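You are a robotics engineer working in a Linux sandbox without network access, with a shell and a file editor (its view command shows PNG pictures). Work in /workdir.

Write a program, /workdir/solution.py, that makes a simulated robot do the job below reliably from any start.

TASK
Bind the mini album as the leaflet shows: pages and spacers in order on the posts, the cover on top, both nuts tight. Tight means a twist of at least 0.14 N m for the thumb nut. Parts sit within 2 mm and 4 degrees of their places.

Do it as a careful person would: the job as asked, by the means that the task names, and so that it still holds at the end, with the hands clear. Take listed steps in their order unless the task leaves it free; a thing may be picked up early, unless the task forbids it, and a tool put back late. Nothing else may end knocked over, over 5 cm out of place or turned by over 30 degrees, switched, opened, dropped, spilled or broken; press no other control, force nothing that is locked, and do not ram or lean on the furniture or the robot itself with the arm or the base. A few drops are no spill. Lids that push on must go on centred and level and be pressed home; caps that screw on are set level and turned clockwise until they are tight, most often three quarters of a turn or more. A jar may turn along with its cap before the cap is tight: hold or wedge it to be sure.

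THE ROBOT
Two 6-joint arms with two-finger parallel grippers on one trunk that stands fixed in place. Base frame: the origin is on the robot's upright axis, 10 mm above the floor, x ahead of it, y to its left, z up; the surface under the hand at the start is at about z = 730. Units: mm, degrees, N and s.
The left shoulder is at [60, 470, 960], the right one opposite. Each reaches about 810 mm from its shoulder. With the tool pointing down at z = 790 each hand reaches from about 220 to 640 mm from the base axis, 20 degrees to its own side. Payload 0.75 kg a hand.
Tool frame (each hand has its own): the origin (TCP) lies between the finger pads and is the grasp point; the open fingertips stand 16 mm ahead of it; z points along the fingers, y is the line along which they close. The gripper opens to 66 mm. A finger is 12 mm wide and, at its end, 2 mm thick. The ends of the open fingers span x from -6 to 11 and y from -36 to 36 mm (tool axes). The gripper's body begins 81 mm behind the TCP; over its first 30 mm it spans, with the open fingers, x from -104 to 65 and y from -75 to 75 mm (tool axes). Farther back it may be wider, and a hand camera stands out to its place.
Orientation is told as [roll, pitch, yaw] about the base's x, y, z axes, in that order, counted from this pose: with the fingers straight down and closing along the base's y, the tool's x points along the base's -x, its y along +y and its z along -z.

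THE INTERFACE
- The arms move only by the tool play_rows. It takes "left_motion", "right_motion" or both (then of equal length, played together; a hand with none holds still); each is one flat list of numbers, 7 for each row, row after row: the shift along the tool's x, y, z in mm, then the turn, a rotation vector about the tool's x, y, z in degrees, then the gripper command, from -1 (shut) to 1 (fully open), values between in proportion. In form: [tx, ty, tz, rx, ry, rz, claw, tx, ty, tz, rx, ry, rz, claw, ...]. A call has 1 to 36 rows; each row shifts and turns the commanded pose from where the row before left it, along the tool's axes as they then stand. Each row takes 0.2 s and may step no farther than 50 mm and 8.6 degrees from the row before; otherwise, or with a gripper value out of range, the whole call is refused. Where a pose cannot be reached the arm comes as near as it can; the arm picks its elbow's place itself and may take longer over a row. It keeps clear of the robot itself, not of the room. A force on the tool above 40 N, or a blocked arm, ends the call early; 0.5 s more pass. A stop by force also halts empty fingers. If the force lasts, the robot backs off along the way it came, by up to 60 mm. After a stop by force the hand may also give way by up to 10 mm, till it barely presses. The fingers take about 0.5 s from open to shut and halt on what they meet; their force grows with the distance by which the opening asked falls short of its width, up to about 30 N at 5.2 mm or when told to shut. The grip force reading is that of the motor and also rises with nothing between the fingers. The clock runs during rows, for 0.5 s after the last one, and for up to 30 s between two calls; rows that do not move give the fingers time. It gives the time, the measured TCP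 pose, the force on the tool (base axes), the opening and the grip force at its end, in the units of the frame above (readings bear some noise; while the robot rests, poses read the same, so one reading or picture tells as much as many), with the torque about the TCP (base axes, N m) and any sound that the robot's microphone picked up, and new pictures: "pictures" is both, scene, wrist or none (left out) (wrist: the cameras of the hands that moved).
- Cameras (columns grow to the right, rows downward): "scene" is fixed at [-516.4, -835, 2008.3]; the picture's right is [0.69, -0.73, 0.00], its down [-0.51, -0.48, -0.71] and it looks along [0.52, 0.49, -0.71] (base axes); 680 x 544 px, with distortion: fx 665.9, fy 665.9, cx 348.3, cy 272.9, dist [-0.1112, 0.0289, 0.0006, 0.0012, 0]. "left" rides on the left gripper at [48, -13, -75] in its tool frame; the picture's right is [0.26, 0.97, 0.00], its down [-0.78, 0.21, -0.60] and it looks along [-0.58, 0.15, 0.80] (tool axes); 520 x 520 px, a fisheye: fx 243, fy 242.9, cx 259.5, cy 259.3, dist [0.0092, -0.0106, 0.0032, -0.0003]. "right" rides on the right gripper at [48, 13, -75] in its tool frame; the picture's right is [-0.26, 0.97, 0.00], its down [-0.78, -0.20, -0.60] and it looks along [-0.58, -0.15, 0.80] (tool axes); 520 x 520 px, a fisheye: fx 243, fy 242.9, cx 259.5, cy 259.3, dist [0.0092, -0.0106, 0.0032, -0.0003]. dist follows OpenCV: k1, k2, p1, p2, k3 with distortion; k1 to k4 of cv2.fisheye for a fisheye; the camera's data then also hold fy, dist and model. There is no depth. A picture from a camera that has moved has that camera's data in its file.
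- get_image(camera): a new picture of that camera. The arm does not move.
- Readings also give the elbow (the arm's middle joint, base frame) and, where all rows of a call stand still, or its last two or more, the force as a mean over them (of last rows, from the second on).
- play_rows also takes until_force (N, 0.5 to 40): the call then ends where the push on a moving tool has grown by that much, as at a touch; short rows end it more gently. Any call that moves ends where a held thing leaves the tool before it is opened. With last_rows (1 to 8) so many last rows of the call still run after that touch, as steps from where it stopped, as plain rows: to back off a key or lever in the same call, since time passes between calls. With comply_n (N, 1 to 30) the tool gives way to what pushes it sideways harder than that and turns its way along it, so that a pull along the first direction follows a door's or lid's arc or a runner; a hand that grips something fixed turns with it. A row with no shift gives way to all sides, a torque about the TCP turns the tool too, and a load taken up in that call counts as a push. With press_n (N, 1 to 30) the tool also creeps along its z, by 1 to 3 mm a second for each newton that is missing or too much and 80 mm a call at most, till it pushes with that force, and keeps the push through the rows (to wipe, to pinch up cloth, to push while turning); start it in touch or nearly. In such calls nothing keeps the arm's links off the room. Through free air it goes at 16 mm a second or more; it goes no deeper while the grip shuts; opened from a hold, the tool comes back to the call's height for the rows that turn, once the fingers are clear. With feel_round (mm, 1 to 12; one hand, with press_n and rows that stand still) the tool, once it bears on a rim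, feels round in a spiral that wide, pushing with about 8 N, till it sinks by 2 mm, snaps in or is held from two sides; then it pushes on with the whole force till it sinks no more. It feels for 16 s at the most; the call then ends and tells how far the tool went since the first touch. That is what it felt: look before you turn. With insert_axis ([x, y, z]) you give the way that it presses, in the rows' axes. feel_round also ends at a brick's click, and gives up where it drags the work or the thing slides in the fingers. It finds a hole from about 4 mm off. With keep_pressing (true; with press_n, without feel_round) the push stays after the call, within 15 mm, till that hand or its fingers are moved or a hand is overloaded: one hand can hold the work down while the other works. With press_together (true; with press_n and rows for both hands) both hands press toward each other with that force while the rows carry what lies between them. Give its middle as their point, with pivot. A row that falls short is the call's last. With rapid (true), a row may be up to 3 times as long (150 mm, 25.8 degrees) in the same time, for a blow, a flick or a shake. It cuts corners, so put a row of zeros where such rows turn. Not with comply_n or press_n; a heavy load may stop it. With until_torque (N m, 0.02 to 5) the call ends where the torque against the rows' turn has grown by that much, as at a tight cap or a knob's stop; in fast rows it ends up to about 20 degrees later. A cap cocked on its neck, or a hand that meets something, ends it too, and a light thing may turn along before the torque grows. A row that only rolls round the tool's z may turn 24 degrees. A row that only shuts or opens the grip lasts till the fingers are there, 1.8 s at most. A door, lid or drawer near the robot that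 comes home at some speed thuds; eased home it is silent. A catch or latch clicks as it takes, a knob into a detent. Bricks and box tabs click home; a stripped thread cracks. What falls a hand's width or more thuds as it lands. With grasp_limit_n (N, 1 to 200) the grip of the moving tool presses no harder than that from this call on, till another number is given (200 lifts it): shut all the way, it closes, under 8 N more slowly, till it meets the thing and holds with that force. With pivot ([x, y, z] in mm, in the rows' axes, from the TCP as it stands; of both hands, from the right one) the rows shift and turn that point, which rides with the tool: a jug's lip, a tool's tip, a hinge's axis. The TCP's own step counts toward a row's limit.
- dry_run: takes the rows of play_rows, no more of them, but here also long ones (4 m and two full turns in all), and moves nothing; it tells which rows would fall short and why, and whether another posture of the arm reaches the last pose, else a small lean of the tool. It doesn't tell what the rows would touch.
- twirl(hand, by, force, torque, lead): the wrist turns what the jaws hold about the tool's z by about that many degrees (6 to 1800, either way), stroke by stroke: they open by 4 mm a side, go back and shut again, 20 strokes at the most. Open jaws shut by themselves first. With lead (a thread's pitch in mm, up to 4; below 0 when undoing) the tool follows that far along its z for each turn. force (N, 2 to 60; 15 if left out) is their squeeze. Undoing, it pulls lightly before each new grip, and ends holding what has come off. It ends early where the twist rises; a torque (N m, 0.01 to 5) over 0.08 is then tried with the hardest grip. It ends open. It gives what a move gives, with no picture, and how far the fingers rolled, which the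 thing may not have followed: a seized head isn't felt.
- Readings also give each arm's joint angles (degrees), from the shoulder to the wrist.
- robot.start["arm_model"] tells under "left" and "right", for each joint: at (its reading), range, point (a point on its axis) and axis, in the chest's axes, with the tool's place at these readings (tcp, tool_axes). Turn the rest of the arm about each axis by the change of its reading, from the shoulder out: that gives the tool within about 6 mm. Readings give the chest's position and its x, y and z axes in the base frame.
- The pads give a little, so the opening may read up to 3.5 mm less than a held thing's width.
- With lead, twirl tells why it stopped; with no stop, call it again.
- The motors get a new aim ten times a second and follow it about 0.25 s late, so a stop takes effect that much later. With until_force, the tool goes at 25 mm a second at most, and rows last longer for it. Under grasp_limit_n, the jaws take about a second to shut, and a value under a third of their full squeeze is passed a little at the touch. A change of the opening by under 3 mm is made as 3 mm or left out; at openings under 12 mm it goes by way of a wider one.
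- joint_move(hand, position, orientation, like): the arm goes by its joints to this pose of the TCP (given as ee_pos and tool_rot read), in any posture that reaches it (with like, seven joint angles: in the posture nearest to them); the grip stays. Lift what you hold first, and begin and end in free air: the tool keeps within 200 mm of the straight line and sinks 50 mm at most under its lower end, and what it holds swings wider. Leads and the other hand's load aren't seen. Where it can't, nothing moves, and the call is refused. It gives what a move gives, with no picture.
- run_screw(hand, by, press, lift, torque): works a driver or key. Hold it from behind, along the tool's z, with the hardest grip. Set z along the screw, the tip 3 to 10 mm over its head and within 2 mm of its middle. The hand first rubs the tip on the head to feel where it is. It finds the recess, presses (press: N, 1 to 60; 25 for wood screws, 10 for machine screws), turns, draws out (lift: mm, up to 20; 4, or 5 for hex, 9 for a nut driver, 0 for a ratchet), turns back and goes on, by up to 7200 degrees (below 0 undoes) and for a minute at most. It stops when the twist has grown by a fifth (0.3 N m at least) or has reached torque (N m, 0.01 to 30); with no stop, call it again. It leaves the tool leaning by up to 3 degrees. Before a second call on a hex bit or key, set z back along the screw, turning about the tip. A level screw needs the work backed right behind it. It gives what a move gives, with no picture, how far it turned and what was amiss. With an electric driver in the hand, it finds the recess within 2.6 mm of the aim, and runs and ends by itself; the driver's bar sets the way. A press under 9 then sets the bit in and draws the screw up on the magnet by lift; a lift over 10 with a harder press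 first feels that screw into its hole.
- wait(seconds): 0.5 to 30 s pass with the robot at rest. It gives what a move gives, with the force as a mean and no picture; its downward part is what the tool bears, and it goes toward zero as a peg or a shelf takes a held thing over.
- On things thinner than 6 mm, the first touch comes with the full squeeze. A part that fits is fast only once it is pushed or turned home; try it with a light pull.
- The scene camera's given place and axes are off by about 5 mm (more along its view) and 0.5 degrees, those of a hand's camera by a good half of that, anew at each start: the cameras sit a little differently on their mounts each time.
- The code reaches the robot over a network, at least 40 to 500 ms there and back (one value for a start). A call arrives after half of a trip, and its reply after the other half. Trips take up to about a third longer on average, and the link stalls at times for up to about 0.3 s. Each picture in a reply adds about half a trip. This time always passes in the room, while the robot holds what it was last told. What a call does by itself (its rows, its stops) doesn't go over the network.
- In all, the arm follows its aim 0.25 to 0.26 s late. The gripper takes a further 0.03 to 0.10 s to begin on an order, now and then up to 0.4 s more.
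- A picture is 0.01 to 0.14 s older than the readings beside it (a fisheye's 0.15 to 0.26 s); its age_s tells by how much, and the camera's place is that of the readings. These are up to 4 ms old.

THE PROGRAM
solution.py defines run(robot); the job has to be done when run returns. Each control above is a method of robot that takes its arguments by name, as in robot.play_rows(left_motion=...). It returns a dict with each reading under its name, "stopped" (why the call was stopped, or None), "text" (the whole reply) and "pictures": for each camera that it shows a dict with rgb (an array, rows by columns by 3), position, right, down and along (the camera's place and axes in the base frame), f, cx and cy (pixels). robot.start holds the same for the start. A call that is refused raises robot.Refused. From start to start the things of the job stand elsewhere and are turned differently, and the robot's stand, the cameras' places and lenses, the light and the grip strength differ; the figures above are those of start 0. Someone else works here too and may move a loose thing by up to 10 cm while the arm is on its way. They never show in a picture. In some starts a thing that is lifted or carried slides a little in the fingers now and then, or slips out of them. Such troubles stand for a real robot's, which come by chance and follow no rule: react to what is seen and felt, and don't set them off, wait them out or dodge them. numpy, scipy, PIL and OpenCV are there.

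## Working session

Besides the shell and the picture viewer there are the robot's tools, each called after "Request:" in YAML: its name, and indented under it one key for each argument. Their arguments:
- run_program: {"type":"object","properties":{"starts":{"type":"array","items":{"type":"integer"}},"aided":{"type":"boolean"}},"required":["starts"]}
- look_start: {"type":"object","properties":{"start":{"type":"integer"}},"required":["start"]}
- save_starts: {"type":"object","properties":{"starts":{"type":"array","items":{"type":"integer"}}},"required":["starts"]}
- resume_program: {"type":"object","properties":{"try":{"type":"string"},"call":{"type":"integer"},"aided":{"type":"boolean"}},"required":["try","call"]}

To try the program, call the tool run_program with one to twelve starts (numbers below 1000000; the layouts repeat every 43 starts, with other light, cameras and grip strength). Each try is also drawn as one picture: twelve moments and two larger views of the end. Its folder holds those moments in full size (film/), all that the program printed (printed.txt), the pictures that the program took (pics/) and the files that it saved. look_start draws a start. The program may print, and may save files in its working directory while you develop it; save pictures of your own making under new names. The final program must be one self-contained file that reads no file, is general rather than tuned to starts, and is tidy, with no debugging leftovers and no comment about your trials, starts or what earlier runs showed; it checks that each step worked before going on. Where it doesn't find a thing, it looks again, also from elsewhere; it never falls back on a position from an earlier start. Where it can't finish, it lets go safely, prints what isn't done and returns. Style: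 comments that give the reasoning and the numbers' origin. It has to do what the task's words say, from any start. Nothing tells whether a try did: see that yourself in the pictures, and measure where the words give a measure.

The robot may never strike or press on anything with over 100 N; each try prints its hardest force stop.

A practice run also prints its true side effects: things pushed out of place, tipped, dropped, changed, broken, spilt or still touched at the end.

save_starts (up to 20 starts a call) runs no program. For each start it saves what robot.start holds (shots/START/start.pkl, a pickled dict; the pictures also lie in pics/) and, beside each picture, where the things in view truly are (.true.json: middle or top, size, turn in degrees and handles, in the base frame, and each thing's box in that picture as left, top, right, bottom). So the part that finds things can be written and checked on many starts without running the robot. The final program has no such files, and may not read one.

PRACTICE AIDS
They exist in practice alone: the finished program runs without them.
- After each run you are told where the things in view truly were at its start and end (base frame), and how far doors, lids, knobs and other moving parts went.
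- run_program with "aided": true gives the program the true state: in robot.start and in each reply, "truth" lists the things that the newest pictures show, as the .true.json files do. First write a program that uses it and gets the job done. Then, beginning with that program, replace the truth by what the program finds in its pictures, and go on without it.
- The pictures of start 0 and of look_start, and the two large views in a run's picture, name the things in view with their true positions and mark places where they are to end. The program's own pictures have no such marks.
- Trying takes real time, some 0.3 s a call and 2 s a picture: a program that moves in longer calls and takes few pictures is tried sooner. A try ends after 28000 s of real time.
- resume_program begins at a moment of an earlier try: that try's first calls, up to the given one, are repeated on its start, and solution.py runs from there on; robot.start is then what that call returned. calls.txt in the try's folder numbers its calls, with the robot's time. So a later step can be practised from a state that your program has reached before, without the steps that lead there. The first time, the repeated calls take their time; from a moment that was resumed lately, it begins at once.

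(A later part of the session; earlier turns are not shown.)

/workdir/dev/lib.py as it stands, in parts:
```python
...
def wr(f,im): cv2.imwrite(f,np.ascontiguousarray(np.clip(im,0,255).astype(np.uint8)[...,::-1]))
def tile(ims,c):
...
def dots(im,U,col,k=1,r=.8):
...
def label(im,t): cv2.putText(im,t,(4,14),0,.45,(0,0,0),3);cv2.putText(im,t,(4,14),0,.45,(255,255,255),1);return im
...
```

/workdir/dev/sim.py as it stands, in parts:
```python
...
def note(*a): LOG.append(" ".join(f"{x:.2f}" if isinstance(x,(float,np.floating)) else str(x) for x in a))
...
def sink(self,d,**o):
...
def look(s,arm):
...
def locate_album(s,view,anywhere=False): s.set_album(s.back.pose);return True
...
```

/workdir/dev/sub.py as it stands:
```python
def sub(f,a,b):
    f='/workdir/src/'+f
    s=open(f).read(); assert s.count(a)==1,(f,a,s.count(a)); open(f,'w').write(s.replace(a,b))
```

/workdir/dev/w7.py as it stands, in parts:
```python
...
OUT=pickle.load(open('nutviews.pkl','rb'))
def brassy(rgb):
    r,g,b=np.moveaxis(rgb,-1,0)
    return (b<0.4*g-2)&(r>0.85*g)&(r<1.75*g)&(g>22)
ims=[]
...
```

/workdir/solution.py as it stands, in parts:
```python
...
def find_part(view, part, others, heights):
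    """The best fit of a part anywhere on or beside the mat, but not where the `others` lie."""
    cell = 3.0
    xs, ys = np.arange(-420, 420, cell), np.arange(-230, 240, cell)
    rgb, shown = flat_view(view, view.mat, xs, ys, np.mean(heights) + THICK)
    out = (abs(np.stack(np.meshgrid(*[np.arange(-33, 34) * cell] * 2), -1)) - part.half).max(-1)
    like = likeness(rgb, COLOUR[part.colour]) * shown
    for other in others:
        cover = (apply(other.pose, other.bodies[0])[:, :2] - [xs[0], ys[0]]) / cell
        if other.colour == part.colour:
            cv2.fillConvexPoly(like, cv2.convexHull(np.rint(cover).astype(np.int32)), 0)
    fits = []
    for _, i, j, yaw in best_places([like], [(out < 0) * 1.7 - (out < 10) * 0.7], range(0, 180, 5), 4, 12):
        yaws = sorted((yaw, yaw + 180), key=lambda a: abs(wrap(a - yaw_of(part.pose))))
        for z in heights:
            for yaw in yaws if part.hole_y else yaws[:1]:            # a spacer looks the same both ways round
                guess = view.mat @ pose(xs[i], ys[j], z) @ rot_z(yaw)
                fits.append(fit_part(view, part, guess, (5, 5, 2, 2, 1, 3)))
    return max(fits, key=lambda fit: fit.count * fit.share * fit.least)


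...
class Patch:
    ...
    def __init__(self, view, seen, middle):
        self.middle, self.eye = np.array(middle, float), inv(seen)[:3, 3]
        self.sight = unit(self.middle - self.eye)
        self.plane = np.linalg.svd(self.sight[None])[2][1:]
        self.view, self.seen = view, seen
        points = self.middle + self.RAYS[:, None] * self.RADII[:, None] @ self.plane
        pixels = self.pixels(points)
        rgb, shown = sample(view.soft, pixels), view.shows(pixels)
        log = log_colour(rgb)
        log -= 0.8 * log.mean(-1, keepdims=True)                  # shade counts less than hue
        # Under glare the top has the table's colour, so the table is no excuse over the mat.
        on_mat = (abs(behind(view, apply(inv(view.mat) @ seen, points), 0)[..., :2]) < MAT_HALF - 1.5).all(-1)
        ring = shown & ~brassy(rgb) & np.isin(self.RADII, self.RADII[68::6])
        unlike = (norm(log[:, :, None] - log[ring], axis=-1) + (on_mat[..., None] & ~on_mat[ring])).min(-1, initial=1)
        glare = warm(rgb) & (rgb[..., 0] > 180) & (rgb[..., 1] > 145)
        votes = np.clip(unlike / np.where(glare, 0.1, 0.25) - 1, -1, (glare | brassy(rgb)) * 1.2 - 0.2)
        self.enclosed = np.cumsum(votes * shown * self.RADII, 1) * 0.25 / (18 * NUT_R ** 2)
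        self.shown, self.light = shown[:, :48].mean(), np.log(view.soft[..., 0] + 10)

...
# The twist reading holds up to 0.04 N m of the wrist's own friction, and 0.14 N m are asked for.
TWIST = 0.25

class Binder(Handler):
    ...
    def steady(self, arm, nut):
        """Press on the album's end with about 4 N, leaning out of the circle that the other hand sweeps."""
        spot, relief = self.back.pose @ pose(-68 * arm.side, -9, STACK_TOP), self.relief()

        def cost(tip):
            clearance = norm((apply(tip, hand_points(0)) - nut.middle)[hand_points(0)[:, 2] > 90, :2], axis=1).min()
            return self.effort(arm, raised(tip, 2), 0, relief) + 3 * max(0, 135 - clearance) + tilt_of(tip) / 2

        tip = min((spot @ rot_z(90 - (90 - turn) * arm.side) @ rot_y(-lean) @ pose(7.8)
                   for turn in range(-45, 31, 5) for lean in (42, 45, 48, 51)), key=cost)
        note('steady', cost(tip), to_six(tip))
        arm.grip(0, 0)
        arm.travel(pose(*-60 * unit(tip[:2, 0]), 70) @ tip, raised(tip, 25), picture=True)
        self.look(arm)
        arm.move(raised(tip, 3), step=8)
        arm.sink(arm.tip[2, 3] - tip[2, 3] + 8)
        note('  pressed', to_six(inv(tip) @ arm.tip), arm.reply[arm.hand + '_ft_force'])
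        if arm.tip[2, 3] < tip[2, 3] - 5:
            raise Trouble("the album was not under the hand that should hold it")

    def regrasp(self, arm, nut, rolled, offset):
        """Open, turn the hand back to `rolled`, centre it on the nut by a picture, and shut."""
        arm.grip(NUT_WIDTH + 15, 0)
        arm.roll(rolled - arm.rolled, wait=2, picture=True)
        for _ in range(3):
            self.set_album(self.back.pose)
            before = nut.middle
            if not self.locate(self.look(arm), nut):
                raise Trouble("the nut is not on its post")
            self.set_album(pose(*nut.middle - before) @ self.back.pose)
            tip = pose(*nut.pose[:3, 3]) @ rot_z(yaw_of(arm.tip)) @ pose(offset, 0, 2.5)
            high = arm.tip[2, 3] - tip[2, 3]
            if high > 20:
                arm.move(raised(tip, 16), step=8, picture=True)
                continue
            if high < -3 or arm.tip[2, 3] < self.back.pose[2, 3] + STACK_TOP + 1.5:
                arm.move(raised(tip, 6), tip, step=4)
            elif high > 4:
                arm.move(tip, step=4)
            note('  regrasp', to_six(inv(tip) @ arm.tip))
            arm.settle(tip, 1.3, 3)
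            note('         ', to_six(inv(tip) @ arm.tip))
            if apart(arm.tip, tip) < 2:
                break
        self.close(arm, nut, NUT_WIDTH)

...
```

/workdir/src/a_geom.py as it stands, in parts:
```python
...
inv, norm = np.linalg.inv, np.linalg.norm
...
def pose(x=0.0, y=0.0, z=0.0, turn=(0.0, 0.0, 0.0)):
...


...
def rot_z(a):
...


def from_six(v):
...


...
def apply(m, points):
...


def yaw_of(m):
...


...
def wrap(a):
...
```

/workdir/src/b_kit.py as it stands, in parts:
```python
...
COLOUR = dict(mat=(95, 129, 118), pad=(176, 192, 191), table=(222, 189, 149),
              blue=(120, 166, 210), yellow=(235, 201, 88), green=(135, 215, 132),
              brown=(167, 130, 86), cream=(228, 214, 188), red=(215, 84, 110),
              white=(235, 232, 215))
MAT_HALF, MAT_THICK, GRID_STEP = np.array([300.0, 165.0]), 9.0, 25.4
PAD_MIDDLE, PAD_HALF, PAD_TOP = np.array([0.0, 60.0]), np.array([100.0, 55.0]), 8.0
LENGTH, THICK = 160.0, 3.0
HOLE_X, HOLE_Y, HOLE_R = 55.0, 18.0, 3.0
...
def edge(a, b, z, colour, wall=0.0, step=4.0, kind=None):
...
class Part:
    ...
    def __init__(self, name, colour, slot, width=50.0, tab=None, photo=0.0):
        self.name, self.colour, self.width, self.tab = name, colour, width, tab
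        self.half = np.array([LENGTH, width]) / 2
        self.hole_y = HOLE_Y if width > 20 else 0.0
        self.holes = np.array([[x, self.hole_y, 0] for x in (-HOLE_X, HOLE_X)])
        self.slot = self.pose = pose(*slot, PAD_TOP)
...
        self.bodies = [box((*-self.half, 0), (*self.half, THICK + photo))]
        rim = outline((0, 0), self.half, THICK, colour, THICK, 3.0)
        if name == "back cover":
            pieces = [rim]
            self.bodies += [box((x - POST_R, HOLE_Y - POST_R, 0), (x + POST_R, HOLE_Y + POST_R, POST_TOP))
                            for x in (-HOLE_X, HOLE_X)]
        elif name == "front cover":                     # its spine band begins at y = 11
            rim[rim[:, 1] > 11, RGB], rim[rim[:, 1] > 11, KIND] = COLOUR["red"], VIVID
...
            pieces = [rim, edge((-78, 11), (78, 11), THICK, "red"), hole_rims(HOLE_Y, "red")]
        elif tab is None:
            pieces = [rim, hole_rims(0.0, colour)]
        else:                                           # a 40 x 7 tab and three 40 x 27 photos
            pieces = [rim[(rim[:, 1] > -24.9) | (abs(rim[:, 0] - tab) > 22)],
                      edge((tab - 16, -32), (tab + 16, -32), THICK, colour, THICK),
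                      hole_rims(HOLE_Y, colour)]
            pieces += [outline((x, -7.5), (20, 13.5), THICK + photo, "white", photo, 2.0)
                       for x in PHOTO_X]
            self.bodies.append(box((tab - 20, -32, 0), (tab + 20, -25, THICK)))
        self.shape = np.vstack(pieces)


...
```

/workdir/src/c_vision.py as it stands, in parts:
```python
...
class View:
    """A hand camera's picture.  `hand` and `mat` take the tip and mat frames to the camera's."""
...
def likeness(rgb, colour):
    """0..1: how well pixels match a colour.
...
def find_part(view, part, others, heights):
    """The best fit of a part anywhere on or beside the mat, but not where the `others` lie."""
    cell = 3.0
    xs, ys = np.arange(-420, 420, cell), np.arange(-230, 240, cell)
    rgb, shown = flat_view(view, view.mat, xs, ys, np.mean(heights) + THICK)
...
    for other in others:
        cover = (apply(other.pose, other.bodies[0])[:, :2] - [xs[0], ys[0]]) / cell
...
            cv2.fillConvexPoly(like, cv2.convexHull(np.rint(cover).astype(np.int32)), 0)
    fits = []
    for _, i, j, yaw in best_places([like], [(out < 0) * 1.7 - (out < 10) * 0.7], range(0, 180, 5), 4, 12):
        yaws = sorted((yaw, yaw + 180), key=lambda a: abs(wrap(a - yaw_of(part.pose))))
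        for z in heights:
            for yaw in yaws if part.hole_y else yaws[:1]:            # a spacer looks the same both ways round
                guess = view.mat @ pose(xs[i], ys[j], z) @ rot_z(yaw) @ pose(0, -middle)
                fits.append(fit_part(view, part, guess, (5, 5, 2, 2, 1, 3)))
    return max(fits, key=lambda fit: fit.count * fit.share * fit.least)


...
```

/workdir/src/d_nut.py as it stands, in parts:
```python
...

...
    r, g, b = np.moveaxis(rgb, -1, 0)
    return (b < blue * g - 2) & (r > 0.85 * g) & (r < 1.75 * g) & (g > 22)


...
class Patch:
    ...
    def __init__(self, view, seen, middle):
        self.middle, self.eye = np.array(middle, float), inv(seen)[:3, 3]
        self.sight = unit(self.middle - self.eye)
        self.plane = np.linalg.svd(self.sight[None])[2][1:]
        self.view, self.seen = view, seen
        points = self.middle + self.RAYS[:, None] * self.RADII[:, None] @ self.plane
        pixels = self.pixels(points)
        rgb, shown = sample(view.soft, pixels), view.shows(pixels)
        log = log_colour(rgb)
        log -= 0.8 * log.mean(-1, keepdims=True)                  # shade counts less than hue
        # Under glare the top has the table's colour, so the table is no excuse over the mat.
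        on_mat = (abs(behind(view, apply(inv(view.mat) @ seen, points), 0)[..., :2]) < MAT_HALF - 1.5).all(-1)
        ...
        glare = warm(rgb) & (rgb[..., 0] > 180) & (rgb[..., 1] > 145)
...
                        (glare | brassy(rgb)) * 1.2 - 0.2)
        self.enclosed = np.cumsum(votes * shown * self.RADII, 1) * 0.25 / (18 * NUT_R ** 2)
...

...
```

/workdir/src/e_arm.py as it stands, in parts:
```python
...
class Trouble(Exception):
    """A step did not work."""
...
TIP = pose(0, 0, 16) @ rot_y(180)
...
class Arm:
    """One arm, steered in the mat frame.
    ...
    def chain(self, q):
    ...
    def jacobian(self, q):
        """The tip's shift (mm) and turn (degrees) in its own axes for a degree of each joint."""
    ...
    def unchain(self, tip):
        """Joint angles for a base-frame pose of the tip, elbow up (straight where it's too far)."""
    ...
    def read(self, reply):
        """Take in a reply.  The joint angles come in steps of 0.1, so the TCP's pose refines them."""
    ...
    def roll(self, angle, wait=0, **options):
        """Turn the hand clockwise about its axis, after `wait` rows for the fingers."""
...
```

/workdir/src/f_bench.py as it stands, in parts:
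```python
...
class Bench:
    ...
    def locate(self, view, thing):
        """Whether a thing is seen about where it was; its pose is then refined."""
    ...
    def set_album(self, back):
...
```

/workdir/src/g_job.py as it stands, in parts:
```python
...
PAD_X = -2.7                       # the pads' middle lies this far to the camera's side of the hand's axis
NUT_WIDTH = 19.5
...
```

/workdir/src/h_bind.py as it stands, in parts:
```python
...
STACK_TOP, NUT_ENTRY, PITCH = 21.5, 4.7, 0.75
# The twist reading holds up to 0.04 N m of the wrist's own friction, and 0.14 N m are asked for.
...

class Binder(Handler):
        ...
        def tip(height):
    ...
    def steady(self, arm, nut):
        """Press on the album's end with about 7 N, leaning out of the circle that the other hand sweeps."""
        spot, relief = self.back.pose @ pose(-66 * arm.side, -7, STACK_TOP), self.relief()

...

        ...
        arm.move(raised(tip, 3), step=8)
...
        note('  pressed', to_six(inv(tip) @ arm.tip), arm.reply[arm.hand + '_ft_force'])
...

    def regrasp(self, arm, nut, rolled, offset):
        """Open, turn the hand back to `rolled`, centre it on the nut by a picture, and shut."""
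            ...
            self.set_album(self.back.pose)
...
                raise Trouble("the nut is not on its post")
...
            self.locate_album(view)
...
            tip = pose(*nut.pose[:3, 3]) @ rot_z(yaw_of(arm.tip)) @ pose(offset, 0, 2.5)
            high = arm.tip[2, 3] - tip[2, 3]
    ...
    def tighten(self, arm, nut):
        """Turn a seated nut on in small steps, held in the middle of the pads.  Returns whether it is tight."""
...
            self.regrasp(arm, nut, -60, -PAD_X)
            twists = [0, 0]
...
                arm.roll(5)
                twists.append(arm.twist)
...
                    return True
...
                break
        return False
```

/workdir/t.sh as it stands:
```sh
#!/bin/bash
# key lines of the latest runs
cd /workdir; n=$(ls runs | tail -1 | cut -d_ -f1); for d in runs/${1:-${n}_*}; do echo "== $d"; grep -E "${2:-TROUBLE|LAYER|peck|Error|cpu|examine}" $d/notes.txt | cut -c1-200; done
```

View /workdir/dev/a.png

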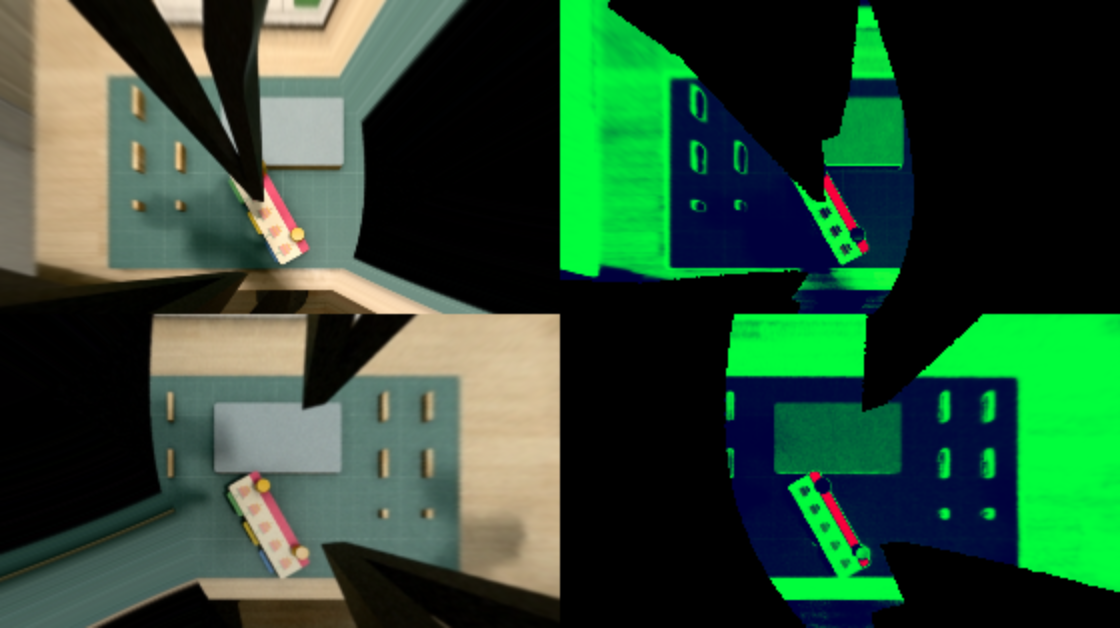

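```bash
cd /workdir/dev && python - <<'E'
from sub import sub
sub('c_vision.py','''    out = (abs(np.stack(np.meshgrid(*[np.arange(-33, 34) * cell] * 2), -1)) - part.half).max(-1)
    like = likeness(rgb, COLOUR[part.colour]) * shown
''','''    colour, middle, half = part.mark
    out = (abs(np.stack(np.meshgrid(*[np.arange(-33, 34) * cell] * 2), -1)) - half).max(-1)
    on_mat = (abs(xs) < MAT_HALF[0]) & (abs(ys[:, None]) < MAT_HALF[1])
    like = likeness(rgb, COLOUR[colour]) * shown * np.where(on_mat, 1, 0.3)      # the table passes for cream or brown
''')
sub('c_vision.py','if other.colour == part.colour:','if other.colour == colour:')
sub('c_vision.py','pose(xs[i], ys[j], z) @ rot_z(yaw)\n                fits','pose(xs[i], ys[j], z) @ rot_z(yaw) @ pose(0, -middle)\n                fits')
sub('b_kit.py','''        self.slot = self.pose = pose(*slot, PAD_TOP)
''','''        self.slot = self.pose = pose(*slot, PAD_TOP)
        self.mark = colour, 0.0, self.half              # the patch that gives it away: colour, y, half size
''')
sub('b_kit.py','''            pieces = [rim, edge((-78, 11)''','''            self.mark = "red", HOLE_Y, (LENGTH / 2, 7)
            pieces = [rim, edge((-78, 11)''')
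sub('d_nut.py','''def brassy(rgb):
    r, g, b = np.moveaxis(rgb, -1, 0)
    return (b < 0.4 * g - 2)''','''def brassy(rgb, blue=0.4):
    r, g, b = np.moveaxis(rgb, -1, 0)
    return (b < blue * g - 2)''')
sub('d_nut.py','''votes = np.clip(unlike / np.where(glare, 0.1, 0.25) - 1, -1, (glare | brassy(rgb)) * 1.2 - 0.2)''','''votes = np.clip(unlike / np.where(glare, 0.1, 0.25) - 1, brassy(rgb, 0.15) * 1.6 - 1,
                        (glare | brassy(rgb)) * 1.2 - 0.2)''')
sub('h_bind.py','arm.sink(arm.tip[2, 3] - tip[2, 3] + 8)','arm.sink(arm.tip[2, 3] - tip[2, 3] + 20)')
sub('h_bind.py','with about 4 N','with about 7 N')
sub('h_bind.py','pose(-68 * arm.side, -9, STACK_TOP)','pose(-66 * arm.side, -7, STACK_TOP)')
sub('h_bind.py','''            before = nut.middle
            if not self.locate(self.look(arm), nut):
                raise Trouble("the nut is not on its post")
            self.set_album(pose(*nut.middle - before) @ self.back.pose)
''','''            view, before = self.look(arm), nut.middle
            if not self.locate(view, nut):
                raise Trouble("the nut is not on its post")
            seen = nut.middle
            self.set_album(pose(*seen - before) @ self.back.pose)
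            self.locate_album(view)
            self.set_album(pose(*seen - nut.middle) @ self.back.pose)
            holder = apply(inv(self.back.pose) @ self.arms[arm.side > 0].tip, (-7.8, 0, 0))
            note('  holder', holder, yaw_of(self.back.pose))
            if (abs(holder[:2]) > self.back.half - 1).any():
                raise Trouble("the album slid from under the hand that holds it")
''')
s=open('/workdir/src/h_bind.py').read()
a=s.index('        self.regrasp(arm, nut, -60, -PAD_X)')
s=s[:a]+'''        for wanted in TWIST - np.array([0, 0, 0.03, 0.05]):    # a weak grip slips before it gives the full twist
            self.regrasp(arm, nut, -60, -PAD_X)
            twists = [0, 0]
            while len(twists) < 12 and arm.gap > NUT_WIDTH - 2.8:      # any narrower, it is leaving the pads
                arm.roll(5)
                twists.append(arm.twist)
                if np.median(twists[-3:]) >= wanted:
                    note('   twist', twists[2:], arm.gap, 'ok')
                    return True
            note('   twist', twists[2:], arm.gap)
            if np.median(twists[-5:]) < 0.08:                  # not seated yet
                break
        return False
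'''
s=s.replace('TWIST = 0.25','TWIST = 0.26')
open('/workdir/src/h_bind.py','w').write(s)
E
python w8.py | tail -12; cd ..; ./mk.sh; sed -i 's/TROUBLE|LAYER|peck|Error|cpu|examine/TROUBLE|Error|twist|pressed|!! .*force/' t.sh
```

```text
0 0 6.4 [ 0.79 -0.17 -0.98] 2 93 1.43 |  3 -14 1.42 |  2 94 1.44 | 0.35
0 28 -0.7 [-0.63  0.51 -0.64] 29 69 1.12 |  28 71 1.12 |  27 68 1.16 | 0.34
5 180 -2.0 [ 1.84  2.1  -0.38] 175 65 1.39 |  176 67 1.38 |  176 58 1.44 | 0.34
5 0 6.2 [-0.55 -0.06 -0.72] 5 58 1.47 |  4 42 1.47 |  5 31 1.47 | 0.35
6 85 -0.8 [-0.52 -1.3  -0.46] 97 123 1.19 |  97 123 1.11 |  98 123 1.13 | 0.35
6 0 6.0 [-0.1   0.67 -0.96] 3 140 1.34 |  3 135 1.33 |  3 110 1.37 | 0.35
22 47 -0.6 [1.17 0.63 0.18] 39 95 0.98 |  48 100 0.99 |  48 100 1.02 | 0.34
22 0 6.1 [-0.01 -0.22 -1.21] 4 0 1.39 |  5 -22 1.38 |  5 -9 1.42 | 0.34
20 0 6.4 [-0.5   1.97  0.28] 1 35 1.48 |  1 10 1.47 |  1 88 1.51 | 0.36
20 0 -2.6 [ 2.4  -0.66  0.49] 4 104 1.19 |  4 104 1.18 |  3 112 1.2 | 0.35
```

Request:
run_program:
  starts: [5,6,11]

```text
start 5: the program ran to its end; ended at 480 s after 215 calls; force stops 0; side effects: none; picture: runs/036_start5/film.png
truly, at the start (base frame, mm): album back cover middle [465.0, -78.0, 772.0], turned -93.0 degrees; album page middle [502.0, -285.0, 760.0], turned -93.0 degrees; spacer strip middle [354.0, 132.0, 759.0], turned -93.0 degrees; album page middle [430.0, 129.0, 760.0], turned -93.0 degrees; spacer strip middle [336.0, -277.0, 759.0], turned -93.0 degrees; album page middle [520.0, 125.0, 759.0], turned -93.0 degrees; album front cover middle [416.0, -281.0, 759.0], turned -93.0 degrees; thumb nut middle [325.0, -49.0, 756.0], turned -64.0 degrees; thumb nut middle [606.0, 89.0, 747.0], turned 178.0 degrees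; album project board middle [405.0, -75.0, 749.0], turned -93.0 degrees
truly, at the end (base frame, mm): album front cover middle [292.0, 14.0, 770.0], turned -91.0 degrees; thumb nut middle [275.0, -150.0, 756.0], turned -62.0 degrees; thumb nut middle [605.0, 75.0, 747.0], turned 178.0 degrees; battery light bar middle [446.0, -668.0, 757.0], turned -94.0 degrees; tree layer middle [493.0, -671.0, 799.0], turned -94.0 degrees; album project board middle [405.0, -75.0, 749.0], turned -93.0 degrees; scalloped mount middle [541.0, -674.0, 799.0], turned -94.0 degrees; grass layer middle [592.0, -677.0, 799.0], turned -94.0 degrees
Trying again: the nut is not seen in the fingers.
Trying again: the nut is not seen in the fingers.
Trying again: the nut is not seen in the fingers.
Trying again: the thumb nut is not where it was.
Not done: 2 of the 2 nuts not tight; the thumb nut is not where it was.

start 6: the program ran to its end; ended at 938 s after 392 calls; force stops 0; side effects: none; picture: runs/036_start6/film.png
truly, at the start (base frame, mm): album back cover middle [442.0, 90.0, 766.0], turned -98.0 degrees; album page middle [458.0, -120.0, 754.0], turned -98.0 degrees; spacer strip middle [353.0, 310.0, 752.0], turned -98.0 degrees; album page middle [428.0, 299.0, 754.0], turned -98.0 degrees; spacer strip middle [293.0, -96.0, 752.0], turned -98.0 degrees; album page middle [517.0, 286.0, 752.0], turned -98.0 degrees; album front cover middle [372.0, -107.0, 752.0], turned -98.0 degrees; thumb nut middle [525.0, -58.0, 750.0], turned 98.0 degrees; thumb nut middle [588.0, 277.0, 743.0], turned -79.0 degrees; album project board middle [382.0, 98.0, 742.0], turned -98.0 degrees; album leaflet middle [727.0, 5.0, 867.0], turned -104.0 degrees
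truly, at the end (base frame, mm): album back cover middle [273.0, 85.0, 758.0], turned -108.0 degrees; album page middle [270.0, 86.0, 749.0], turned -109.0 degrees; album page middle [270.0, 86.0, 755.0], turned -109.0 degrees; album page middle [270.0, 85.0, 760.0], turned -109.0 degrees; album front cover middle [273.0, 84.0, 763.0], turned -108.0 degrees; thumb nut middle [273.0, 27.0, 771.0], turned 155.0 degrees; thumb nut middle [308.0, 131.0, 771.0], turned -74.0 degrees; tree layer middle [422.0, -499.0, 793.0], turned -98.0 degrees; battery light bar middle [376.0, -492.0, 751.0], turned -98.0 degrees; scalloped mount middle [469.0, -506.0, 793.0], turned -98.0 degrees; grass layer middle [519.0, -513.0, 793.0], turned -98.0 degrees; sky layer middle [564.0, -520.0, 793.0], turned -98.0 degrees; light box case middle [416.0, -705.0, 796.0], turned -98.0 degrees; album project board middle [383.0, 97.0, 742.0], turned -98.0 degrees
Trying again: the nut is not seen in the fingers.
Trying again: the right arm was stopped (out of reach).
Trying again: the album was not found.
Trying again: the album was not found.
Trying again: the album was not found.
Not done: the album was not found.

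start 11: the program ran to its end; ended at 815 s after 337 calls; force stops 0; side effects: none; picture: runs/036_start11/film.png
truly, at the start (base frame, mm): album back cover middle [282.0, 180.0, 764.0], turned 116.0 degrees; album page middle [559.0, -2.0, 760.0], turned -76.0 degrees; spacer strip middle [299.0, 356.0, 759.0], turned -76.0 degrees; album page middle [373.0, 374.0, 760.0], turned -76.0 degrees; spacer strip middle [397.0, -42.0, 759.0], turned -76.0 degrees; album page middle [460.0, 396.0, 759.0], turned -76.0 degrees; album front cover middle [475.0, -23.0, 759.0], turned -76.0 degrees; thumb nut middle [564.0, 319.0, 747.0], turned 94.0 degrees; thumb nut middle [315.0, -49.0, 756.0], turned 50.0 degrees; album project board middle [406.0, 171.0, 749.0], turned -76.0 degrees; album leaflet middle [743.0, 128.0, 873.0], turned -75.0 degrees
truly, at the end (base frame, mm): album back cover middle [305.0, 17.0, 764.0], turned -97.0 degrees; album page middle [302.0, 18.0, 755.0], turned -97.0 degrees; spacer strip middle [323.0, 16.0, 763.0], turned -97.0 degrees; album page middle [302.0, 18.0, 761.0], turned -97.0 degrees; album page middle [302.0, 18.0, 766.0], turned -97.0 degrees; album front cover middle [305.0, 18.0, 769.0], turned -97.0 degrees; thumb nut middle [329.0, 70.0, 777.0], turned -97.0 degrees; thumb nut middle [299.0, -41.0, 777.0], turned -24.0 degrees; album project board middle [406.0, 171.0, 749.0], turned -76.0 degrees; battery light bar middle [623.0, -378.0, 757.0], turned -76.0 degrees; tree layer middle [669.0, -367.0, 799.0], turned -76.0 degrees; scalloped mount middle [715.0, -355.0, 799.0], turned -76.0 degrees
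Trying again: the nut is not on its post.
Trying again: a nut is not on its post.
Trying again: the fingers did not close on the thumb nut (0.0 mm).
Trying again: the fingers did not close on the thumb nut (0.0 mm).
Not done: 1 of the 2 nuts not tight; the fingers did not close on the thumb nut (0.0 mm).
```

```bash
cd /workdir && ./t.sh '036*' 'TROUBLE|Error|twist|pressed|examine' | sed "s/'run', //;s/'g', //g"; ./t.sh 036_start6 'holder|album not' | cut -c1-80 | head -24;  ./t.sh 036_start11 'holder|album not' | cut -c1-80
```

```text
== runs/036_start11
[c7 v4]   examine 3 [ 191.96 -142.27    6.64] [0.06 0.04 1.  ] 1.48
[c145 v58]   examine 3 [-105.8   188.7    -2.86] [0.   0.03 1.  ] 1.33
[c157 v65]   examine 3 [-29.98  30.37  13.98] [-0.06 -0.04  1.  ] 1.30
[c172 v72]   pressed [  3.44 -10.01  -4.14  -1.73  -1.54   0.69] [-3.4, -3.5, 18.5]
[c212 v81]    twist [0.22, 0.28, 0.25, 0.18, 0.11, 0.08, 0.07, 0.09, 0.18, 0.22] 17.80
[c222 v82]    twist [0.23, 0.17, 0.31, 0.24, 0.31] 17.80 ok
[c229 v85]   examine 3 [ 95.85 -28.88   5.94] [-0.1  -0.05  0.99] 1.30
[c242 v92]   examine 3 [ 261.7  -122.34    6.85] [0.05 0.   1.  ] 1.50
[c264 v99]   pressed [ 4.11 11.29 -5.22  2.03 -2.   -0.97] [-4.7, 7.5, 20.1]
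[c280 v102] TROUBLE the nut is not on its post ['work', 'add_nut', 'screw', 'regrasp']
[c286 v105] TROUBLE a nut is not on its post ['recover', 'check_album']
[c301 v115]   examine 3 [ 83.37 -98.12  15.29] [-0.24 -0.03  0.97] 0.69
[c310 v117] TROUBLE the fingers did not close on the thumb nut (0.0 mm) ['work', 'add_nut', 'fetch_nut', 'shift', 'carry', 'pick', 'close']
[c326 v127]   examine 3 [ 80.09 -98.38  26.74] [-0.02 -0.13  0.99] 0.95
[c335 v129] TROUBLE the fingers did not close on the thumb nut (0.0 mm) ['work', 'add_nut', 'fetch_nut', 'shift', 'carry', 'pick', 'close']
== runs/036_start5
[c7 v4]   examine 3 [-22.56 -80.91   6.69] [ 0.13 -0.02  0.99] 1.47
[c167 v66]   examine 3 [-172.9   193.97   -3.05] [-0.01 -0.03 -1.  ] 1.41
[c173 v69] TROUBLE the nut is not seen in the fingers ['work', 'add_nut', 'fetch_nut', 'shift', 'carry', 'pick', 'look', 'held_nut']
[c182 v74]   examine 3 [-165.32  193.66   -2.36] [ 0.03  0.05 -1.  ] 1.40
[c188 v77] TROUBLE the nut is not seen in the fingers ['work', 'add_nut', 'fetch_nut', 'shift', 'carry', 'pick', 'look', 'held_nut']
[c197 v82]   examine 3 [-163.11  193.56   -3.01] [-0.06 -0.02 -1.  ] 1.41
[c202 v85] TROUBLE the nut is not seen in the fingers ['work', 'add_nut', 'fetch_nut', 'shift', 'carry', 'pick', 'look', 'held_nut']
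[c211 v90]   examine 3 [-159.27  193.16   -3.  ] [-0.05 -0.02 -1.  ] 1.40
[c213 v92] TROUBLE the thumb nut is not where it was ['work', 'add_nut', 'fetch_nut', 'shift', 'carry', 'pick']
== runs/036_start6
[c148 v56]   examine 3 [-206.56  177.59   -0.32] [-0.57  0.81 -0.1 ] 1.00
[c153 v59] TROUBLE the nut is not seen in the fingers ['work', 'add_nut', 'fetch_nut', 'shift', 'carry', 'pick', 'look', 'held_nut']
[c162 v64]   examine 3 [-211.22  174.42    0.48] [-0.69  0.72 -0.06] 0.81
[c180 v71]   examine 3 [-31.35 -28.92   5.78] [ 0.02 -0.07  1.  ] 1.46
[c197 v78]   pressed [ 6.06 -5.69 -7.47 -0.7  -2.18  0.47] [-2.8, -5.3, 17.4]
[c236 v87]    twist [0.18, 0.26, 0.18, 0.31] 18.80 ok
[c244 v90]   examine 3 [134.21 164.19   6.07] [0.03 0.01 1.  ] 1.39
[c262 v97]   examine 3 [110.   -23.25   7.16] [ 0.11 -0.08  0.99] 1.47
[c287 v104]   pressed [ 3.85 12.61 -4.53  2.28 -1.67 -1.37] [-8.2, 7.4, 30.9]
[c327 v112]    twist [0.27, 0.3] 18.80 ok
[c328 v112] TROUBLE the right arm was stopped (out of reach) ['work', 'add_nut', 'release', 'grip', 'send', 'play']
[c351 v126] TROUBLE the album was not found ['recover', 'check_album', 'search_album']
[c371 v140] TROUBLE the album was not found ['recover', 'check_album', 'search_album']
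[c391 v154] TROUBLE the album was not found ['recover', 'check_album', 'search_album']
== runs/036_start6
[c199 v79]   holder [53.13 -5.   21.32] -2.53
[c204 v80]   holder [53.64 -4.94 21.32] -2.78
[c207 v81]   holder [53.77 -5.05 21.32] -3.15
[c211 v82]   holder [53.83 -4.93 21.32] -3.00
[c214 v83]   holder [53.79 -4.78 21.32] -2.99
[c220 v84]   holder [53.77 -4.89 21.32] -3.02
[c223 v85]   holder [53.86 -4.99 21.32] -2.97
[c226 v86]   holder [53.92 -4.98 21.32] -2.84
[c229 v87]   holder [55.11 -4.6  21.32] -2.91
[c289 v105]   album not seen 0.48 0.36 70.00
[c289 v105]   holder [-57.81   3.8   21.18] -3.07
[c294 v106]   holder [-58.83   4.91  21.18] -4.04
[c301 v107]   holder [-58.63   4.67  21.18] -4.68
[c306 v108]   holder [-58.76   4.6   21.18] -4.62
[c309 v109]   holder [-58.68   4.69  21.18] -4.69
[c312 v110]   holder [-58.75   4.65  21.18] -4.74
[c315 v111]   holder [-59.26   5.38  21.18] -4.77
[c320 v112]   album not seen 0.47 0.12 36.63
[c320 v112]   holder [-61.62   8.06  21.18] -4.77
[c332 v113]   album not seen 0.68 0.60 116.76
[c333 v114]   album not seen 0.67 0.54 112.00
[c335 v115]   album not seen 0.52 0.29 66.08
[c336 v116]   album not seen 0.65 0.54 103.34
== runs/036_start11
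[c174 v73]   holder [58.04  3.15 21.15] -1.97
[c180 v74]   holder [58.38  2.82 21.15] -2.46
[c183 v75]   holder [58.4   3.29 21.15] -1.86
[c186 v76]   holder [59.14  2.46 21.15] -1.52
[c189 v77]   holder [59.4   3.41 21.15] -1.59
[c192 v78]   holder [59.42  3.18 21.15] -1.87
[c195 v79]   holder [59.36  3.01 21.15] -1.74
[c198 v80]   holder [59.78  3.26 21.15] -1.67
[c201 v81]   holder [61.02  3.75 21.15] -0.44
[c213 v82]   holder [60.65  8.31 21.15] -5.16
[c266 v100]   album not seen 0.50 0.29 71.99
[c266 v100]   holder [-60.46  15.28  20.88] -12.45
[c273 v101]   album not seen 0.55 0.31 82.86
[c273 v101]   holder [-60.14  15.62  20.88] -12.45
```

```bash
cd /workdir/dev && cat > show.py <<'E'
from lib import *
import functools
@functools.lru_cache
def load(run): return pickle.load(open(glob.glob(f'/workdir/runs/{run}')[0]+'/log.pkl','rb'))
def view(d):
    v=View(d['lens'],d['gap'],d['cam']);v.mat=d['mat'];v.placed=d['placed'];return v
if __name__=='__main__':
    ims=[];opt=[a for a in sys.argv[1:] if a[0].isalpha()];k=2 if 'z' in opt else 1
    for a in sys.argv[1:]:
        if a in opt: continue
        if '_' in a: V=load(a)['views'];run=a.split('start')[-1];continue
        i=int(a);d=V[i];im=cv2.resize(d['lens']['rgb'],None,fx=k,fy=k,interpolation=cv2.INTER_CUBIC)
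        if 'f' in opt:
            for f in d['fits'][-1:] if 'l' in opt else d['fits']:
                if not f['mat'] or 'm' in opt: dots(im,f['px'][f['found']],(0,255,0),k);dots(im,f['px'][~f['found']],(255,0,0),k)
        im=im[220:660,280:760] if k==2 else im[:440]
        ims.append(label(np.ascontiguousarray(im),f"s{run} v{i%len(V)} c{d['call']} {d['hand']} {'>'.join(d['stack'][-4:-2])}"))
    wr('/workdir/dev/a.png',tile(ims,min(len(ims),3)))
E
python show.py 036_start5 68 69 92 036_start6 58 59 036_start11 102 z
```

```text
(no output)
```

View /workdir/dev/a.png

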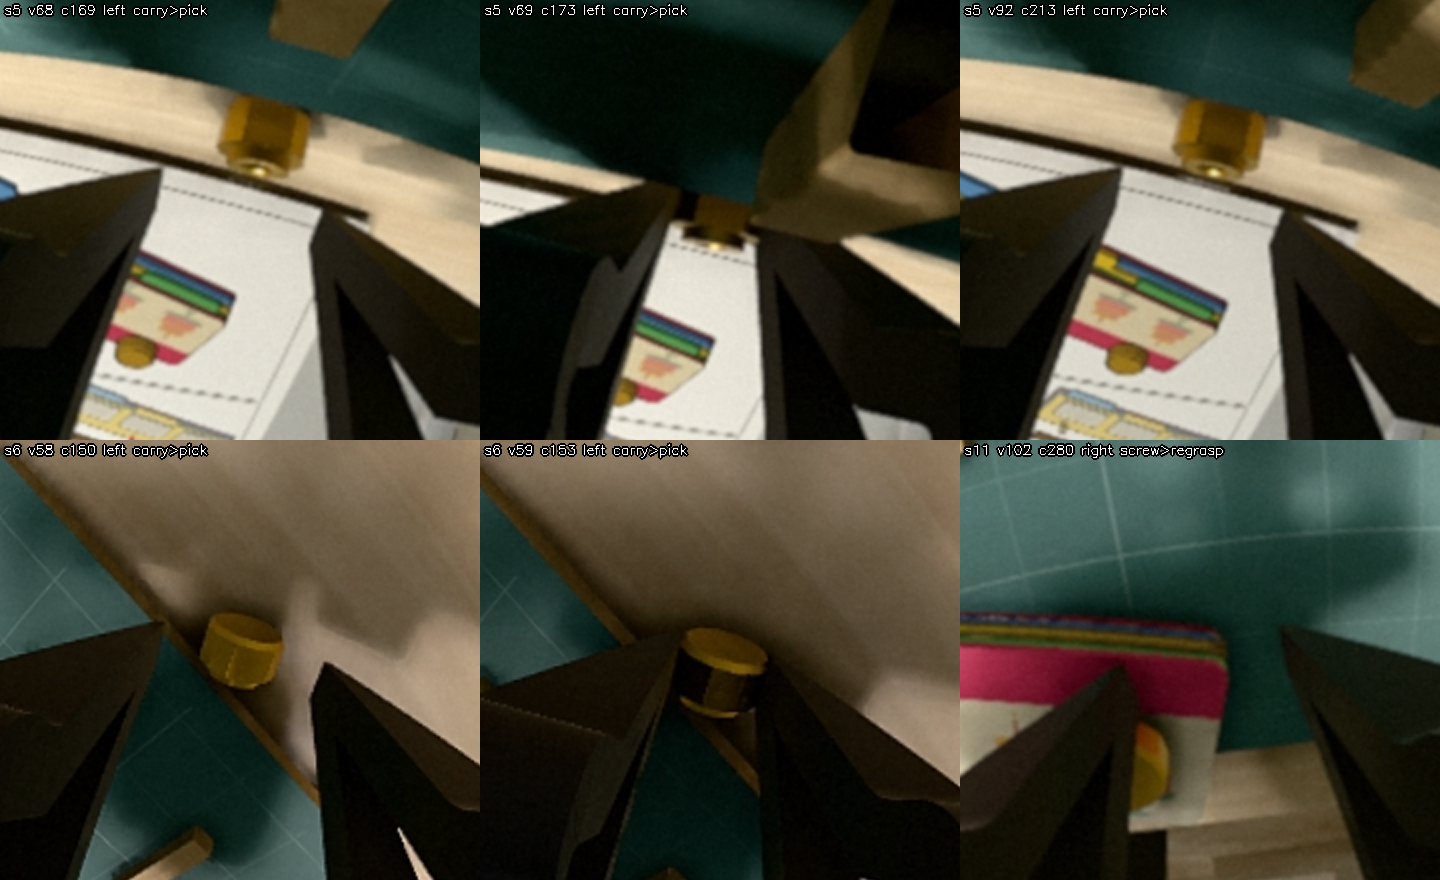

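```bash
cd /workdir/dev && cat > z4.py <<'E'
from show import *
class R: start=pickle.load(open('../shots/2/start.pkl','rb'))
X=[];Y=[]
for run in ('036_start11','036_start6','035_start7'):
  C=load(run)['calls']
  for h in ('left','right'):
    a=Arm(R,h);last=None
    for n,k,r in C:
        if h+'_motion' not in k: continue
        a.read(r);T=a.chain(a.q);J=a.jacobian(a.q);Rm=T[:3,:3]
        F=np.array(r[h+'_ft_force']);M=np.array(r[h+'_ft_torque'])+np.cross(Rm[:,2]*.016,F)
        tau=np.degrees(J[:3].T@(Rm.T@F))/1000+J[3:].T@(Rm.T@M)
        rows=np.reshape(k[h+'_motion'],(-1,7))
        if last is not None and not r['stopped'] and not last[2]:
            at=a.chain(last[0])@inv(TIP)
            for row in rows: at=at@from_six(row[:6])
            da=wrap(a.unchain(at@TIP)-last[0])
            if abs(da).max()<12: X.append(da-(a.q-last[0]));Y.append(tau-last[1])
        last=(a.q.copy(),tau,r['stopped'])
    X_,Y_=np.array(X),np.array(Y);X.clear();Y.clear()
    k=(X_*Y_).sum(0)/(X_*X_).sum(0);print(run,h,len(X_),np.round(k,3).tolist(),'res',(Y_-k*X_).std(0),'sd',X_.std(0))
E
python z4.py; sed -n '/c255 /,/c281 /p' ../runs/036_start11/notes.txt | cut -c1-120 | grep -v down; grep -A3 'c327 ' ../runs/036_start6/notes.txt | cut -c1-400
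```

```text
036_start11 left 152 [-1.172, -1.928, -3.322, -0.069, -0.936, -0.072] res [0.45 1.4  1.73 0.15 1.15 0.06] sd [0.14 0.84 0.37 0.28 0.32 0.38]
036_start11 right 65 [-2.679, -1.457, -2.995, -0.769, -1.129, -0.018] res [0.54 1.56 1.62 0.25 1.24 0.04] sd [0.22 0.96 0.32 0.3  0.34 0.22]
036_start6 left 115 [-1.061, -1.639, -3.662, -0.206, -0.796, -0.07] res [0.44 1.49 1.6  0.21 1.13 0.05] sd [0.12 0.83 0.38 0.22 0.31 0.34]
036_start6 right 119 [-0.889, -1.79, -0.633, -0.219, -0.77, -0.091] res [0.41 2.48 2.74 0.15 1.49 0.06] sd [0.11 0.85 0.57 0.24 0.65 0.27]
035_start7 left 104 [-0.2, -1.594, -3.638, -0.283, 0.409, -0.093] res [0.42 1.5  1.57 0.17 1.06 0.05] sd [0.1  0.82 0.37 0.2  0.29 0.29]
035_start7 right 100 [-1.034, -1.777, -3.322, -0.217, -0.141, -0.089] res [0.41 1.27 1.25 0.14 0.83 0.05] sd [0.1  0.73 0.34 0.15 0.24 0.3 ]
[c255 v97]   nut 1.06 [-1.   -0.31 -3.13] [ 0.3  -0.31  0.  ]
[c258 v97]   hover [-0.58 -0.94  2.58 -0.2  -0.1  -0.04]
[c260 v98]   nut 1.19 [-1.07 -0.99 -3.12] [-0.07 -0.99  0.  ]
[c260 v98]  peck [-3.81] [ 0.    0.27 -3.81 -0.18 -0.17 -0.01]
[c261 v98] steady 30.78 [  83.83 -121.41   27.3    -9.4   -47.37  -21.12]
[c264 v99]   pressed [ 4.11 11.29 -5.22  2.03 -2.   -0.97] [-4.7, 7.5, 20.1]
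[c264 v99] # screw
[c265 v99]  stroke 177.57 25.63 0.05 18.50
[c266 v100]   nut 0.79 [ 203.01 -133.71   32.63] [  0.46 -12.61   0.  ]
[c266 v100]   album not seen 0.50 0.29 71.99
[c266 v100]   holder [-60.46  15.28  20.88] -12.45
[c267 v100]   regrasp [-7.61 -3.71 20.16 -1.16  1.86 -0.3 ]
[c270 v100]           [ 1.1  -0.61  4.81 -0.33  0.62 -0.02]
[c272 v100]  stroke 286.60 25.03 0.03 18.80
[c273 v101]   nut 0.95 [ 202.63 -133.97   32.03] [-0.38 -0.26 -0.  ]
[c273 v101]   album not seen 0.55 0.31 82.86
[c273 v101]   holder [-60.14  15.62  20.88] -12.45
[c274 v101]   regrasp [-5.46 -1.45 10.66 -0.49  1.13  0.13]
[c277 v101]           [ 0.46 -0.12  0.76  0.19 -0.15  0.05]
[c279 v101]  stroke 287.58 24.43 0.07 18.20
[c280 v102]   nut 0.11 [ 200.85 -139.11   31.43] [-1.77 -5.14  0.  ]
[c280 v102] TROUBLE the nut is not on its post ['run', 'work', 'g', 'add_nut', 'g', 'screw', 'regrasp']
[c284 v103]   album 0.79 0.70 [-20.54  -0.14   0.26  -0.03  -0.02  -8.14]
[c284 v103]   nut 0.82 [ 80.71 -99.52  28.5 ] [ 0.92 -0.32  0.  ]
[c284 v103]   nut -0.69 [ 177.18 -139.19   31.43] [-5.59 -1.31 -0.  ]
[c285 v104]   nut 0.60 [ 182.44 -153.89   31.43] [ -0.33 -16.    -0.  ]
[c286 v105]   nut 1.05 [ 182.68 -155.09   31.43] [ 0.25 -1.2   0.  ]
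[c286 v105] TROUBLE a nut is not on its post ['run', 'recover', 'check_album']
[c288 v106]   album 0.79 0.69 [-0.1  -0.06  0.29 -0.01 -0.01 -0.02]
[c288 v106]   nut -0.09 [ 79.64 -99.64  28.5 ] [-0.06 -0.43 -0.  ]
[c289 v107]   nut 1.32 [ 79.65 -99.51  28.5 ] [-0.05 -0.3  -0.  ]
[c296 v111]   spot [100.05  22.76   7.  ] 0.22 -0.76 236.83
[c298 v112]   spot [107.26 -97.66   7.  ] 0.75 0.94 342.64
[c298 v112]   spot [-56.55   1.26  15.  ] 0.23 -0.78 260.19
[c298 v112]   spot [-92.    -0.05  15.  ] 0.22 -0.71 246.87
[c298 v112]   nuts [(array([ 79.65, -99.51,  28.5 ]), 0), (array([107.26, -97.66,   7.  ]), np.float64(0.74))]
[c298 v112] # add_nut
[c298 v112] # add_nut
[c301 v115]   examine 3 [ 83.37 -98.12  15.29] [-0.24 -0.03  0.97] 0.69
[c301 v115]   plan thumb nut inf None
[c301 v115]   plan thumb nut 8.89 ('right', array([ 80.62, -95.54,  40.35,  17.89,  -7.07, 135.9 ]), array([ 260.  , -12
[c303 v116]   nut 0.73 [  84.34 -104.76   42.5 ] [ 0.97 -6.64  0.  ]
[c304 v117]   nut 0.68 [  86.86 -109.45   42.5 ] [ 2.51 -4.69  0.  ]
[c309 v117]   at [0.1  1.68 0.42 0.25 0.03 0.31]
[c310 v117] TROUBLE the fingers did not close on the thumb nut (0.0 mm) ['run', 'work', 'g', 'add_nut', 'fetch_nut', 'sh
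[c313 v118]   album 0.79 0.67 [-0.   -0.06  0.34 -0.   -0.02 -0.02]
[c313 v118]   nut -0.06 [ 79.57 -99.69  28.5 ] [-0.11 -0.45  0.  ]
[c314 v119]   nut 1.30 [ 79.62 -99.55  28.5 ] [-0.06 -0.31  0.  ]
[c321 v123]   spot [101.22  16.83   7.  ] 0.23 -0.70 231.12
[c321 v123]   spot [101.28  45.07   7.  ] 0.21 -0.72 234.50
[c323 v124]   spot [105.62 -97.49   7.  ] 0.76 0.87 342.17
[c323 v124]   spot [-63.75   0.3   15.  ] 0.23 -0.78 257.21
[c323 v124]   nuts [(array([ 79.62, -99.55,  28.5 ]), 0), (array([105.62, -97.49,   7.  ]), np.float64(0.67))]
[c323 v124] # add_nut
[c323 v124] # add_nut
[c326 v127]   examine 3 [ 80.09 -98.38  26.74] [-0.02 -0.13  0.99] 0.95
[c326 v127]   plan thumb nut inf None
[c326 v127]   plan thumb nut 8.91 ('right', array([ 77.33, -95.81,  40.35,  17.89,  -7.07, 135.9 ]), array([ 260.  , -12
[c328 v128]   nut 0.67 [  84.07 -105.     42.5 ] [ 3.98 -6.61  0.  ]
[c329 v129]   nut 0.65 [  86.92 -109.58   42.5 ] [ 2.85 -4.58  0.  ]
[c334 v129]   at [-0.99  1.89 -0.17  0.01  0.24  0.21]
[c335 v129] TROUBLE the fingers did not close on the thumb nut (0.0 mm) ['run', 'work', 'g', 'add_nut', 'fetch_nut', 'sh
[c337 v129] cpu 26.85
[c327 v112]    twist [0.27, 0.3] 18.80 ok
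[c328 v112]    !! play_rows None {'right hand out of reach, approached as far as the arm can': "row 1 (row 1: the arm can't take that pose from this posture; short by 0.0 mm and 3.0 degrees)"}
[c328 v112] TROUBLE the right arm was stopped (out of reach) ['run', 'work', 'g', 'add_nut', 'release', 'grip', 'send', 'play']
[c332 v113]   album not seen 0.68 0.60 116.76
```

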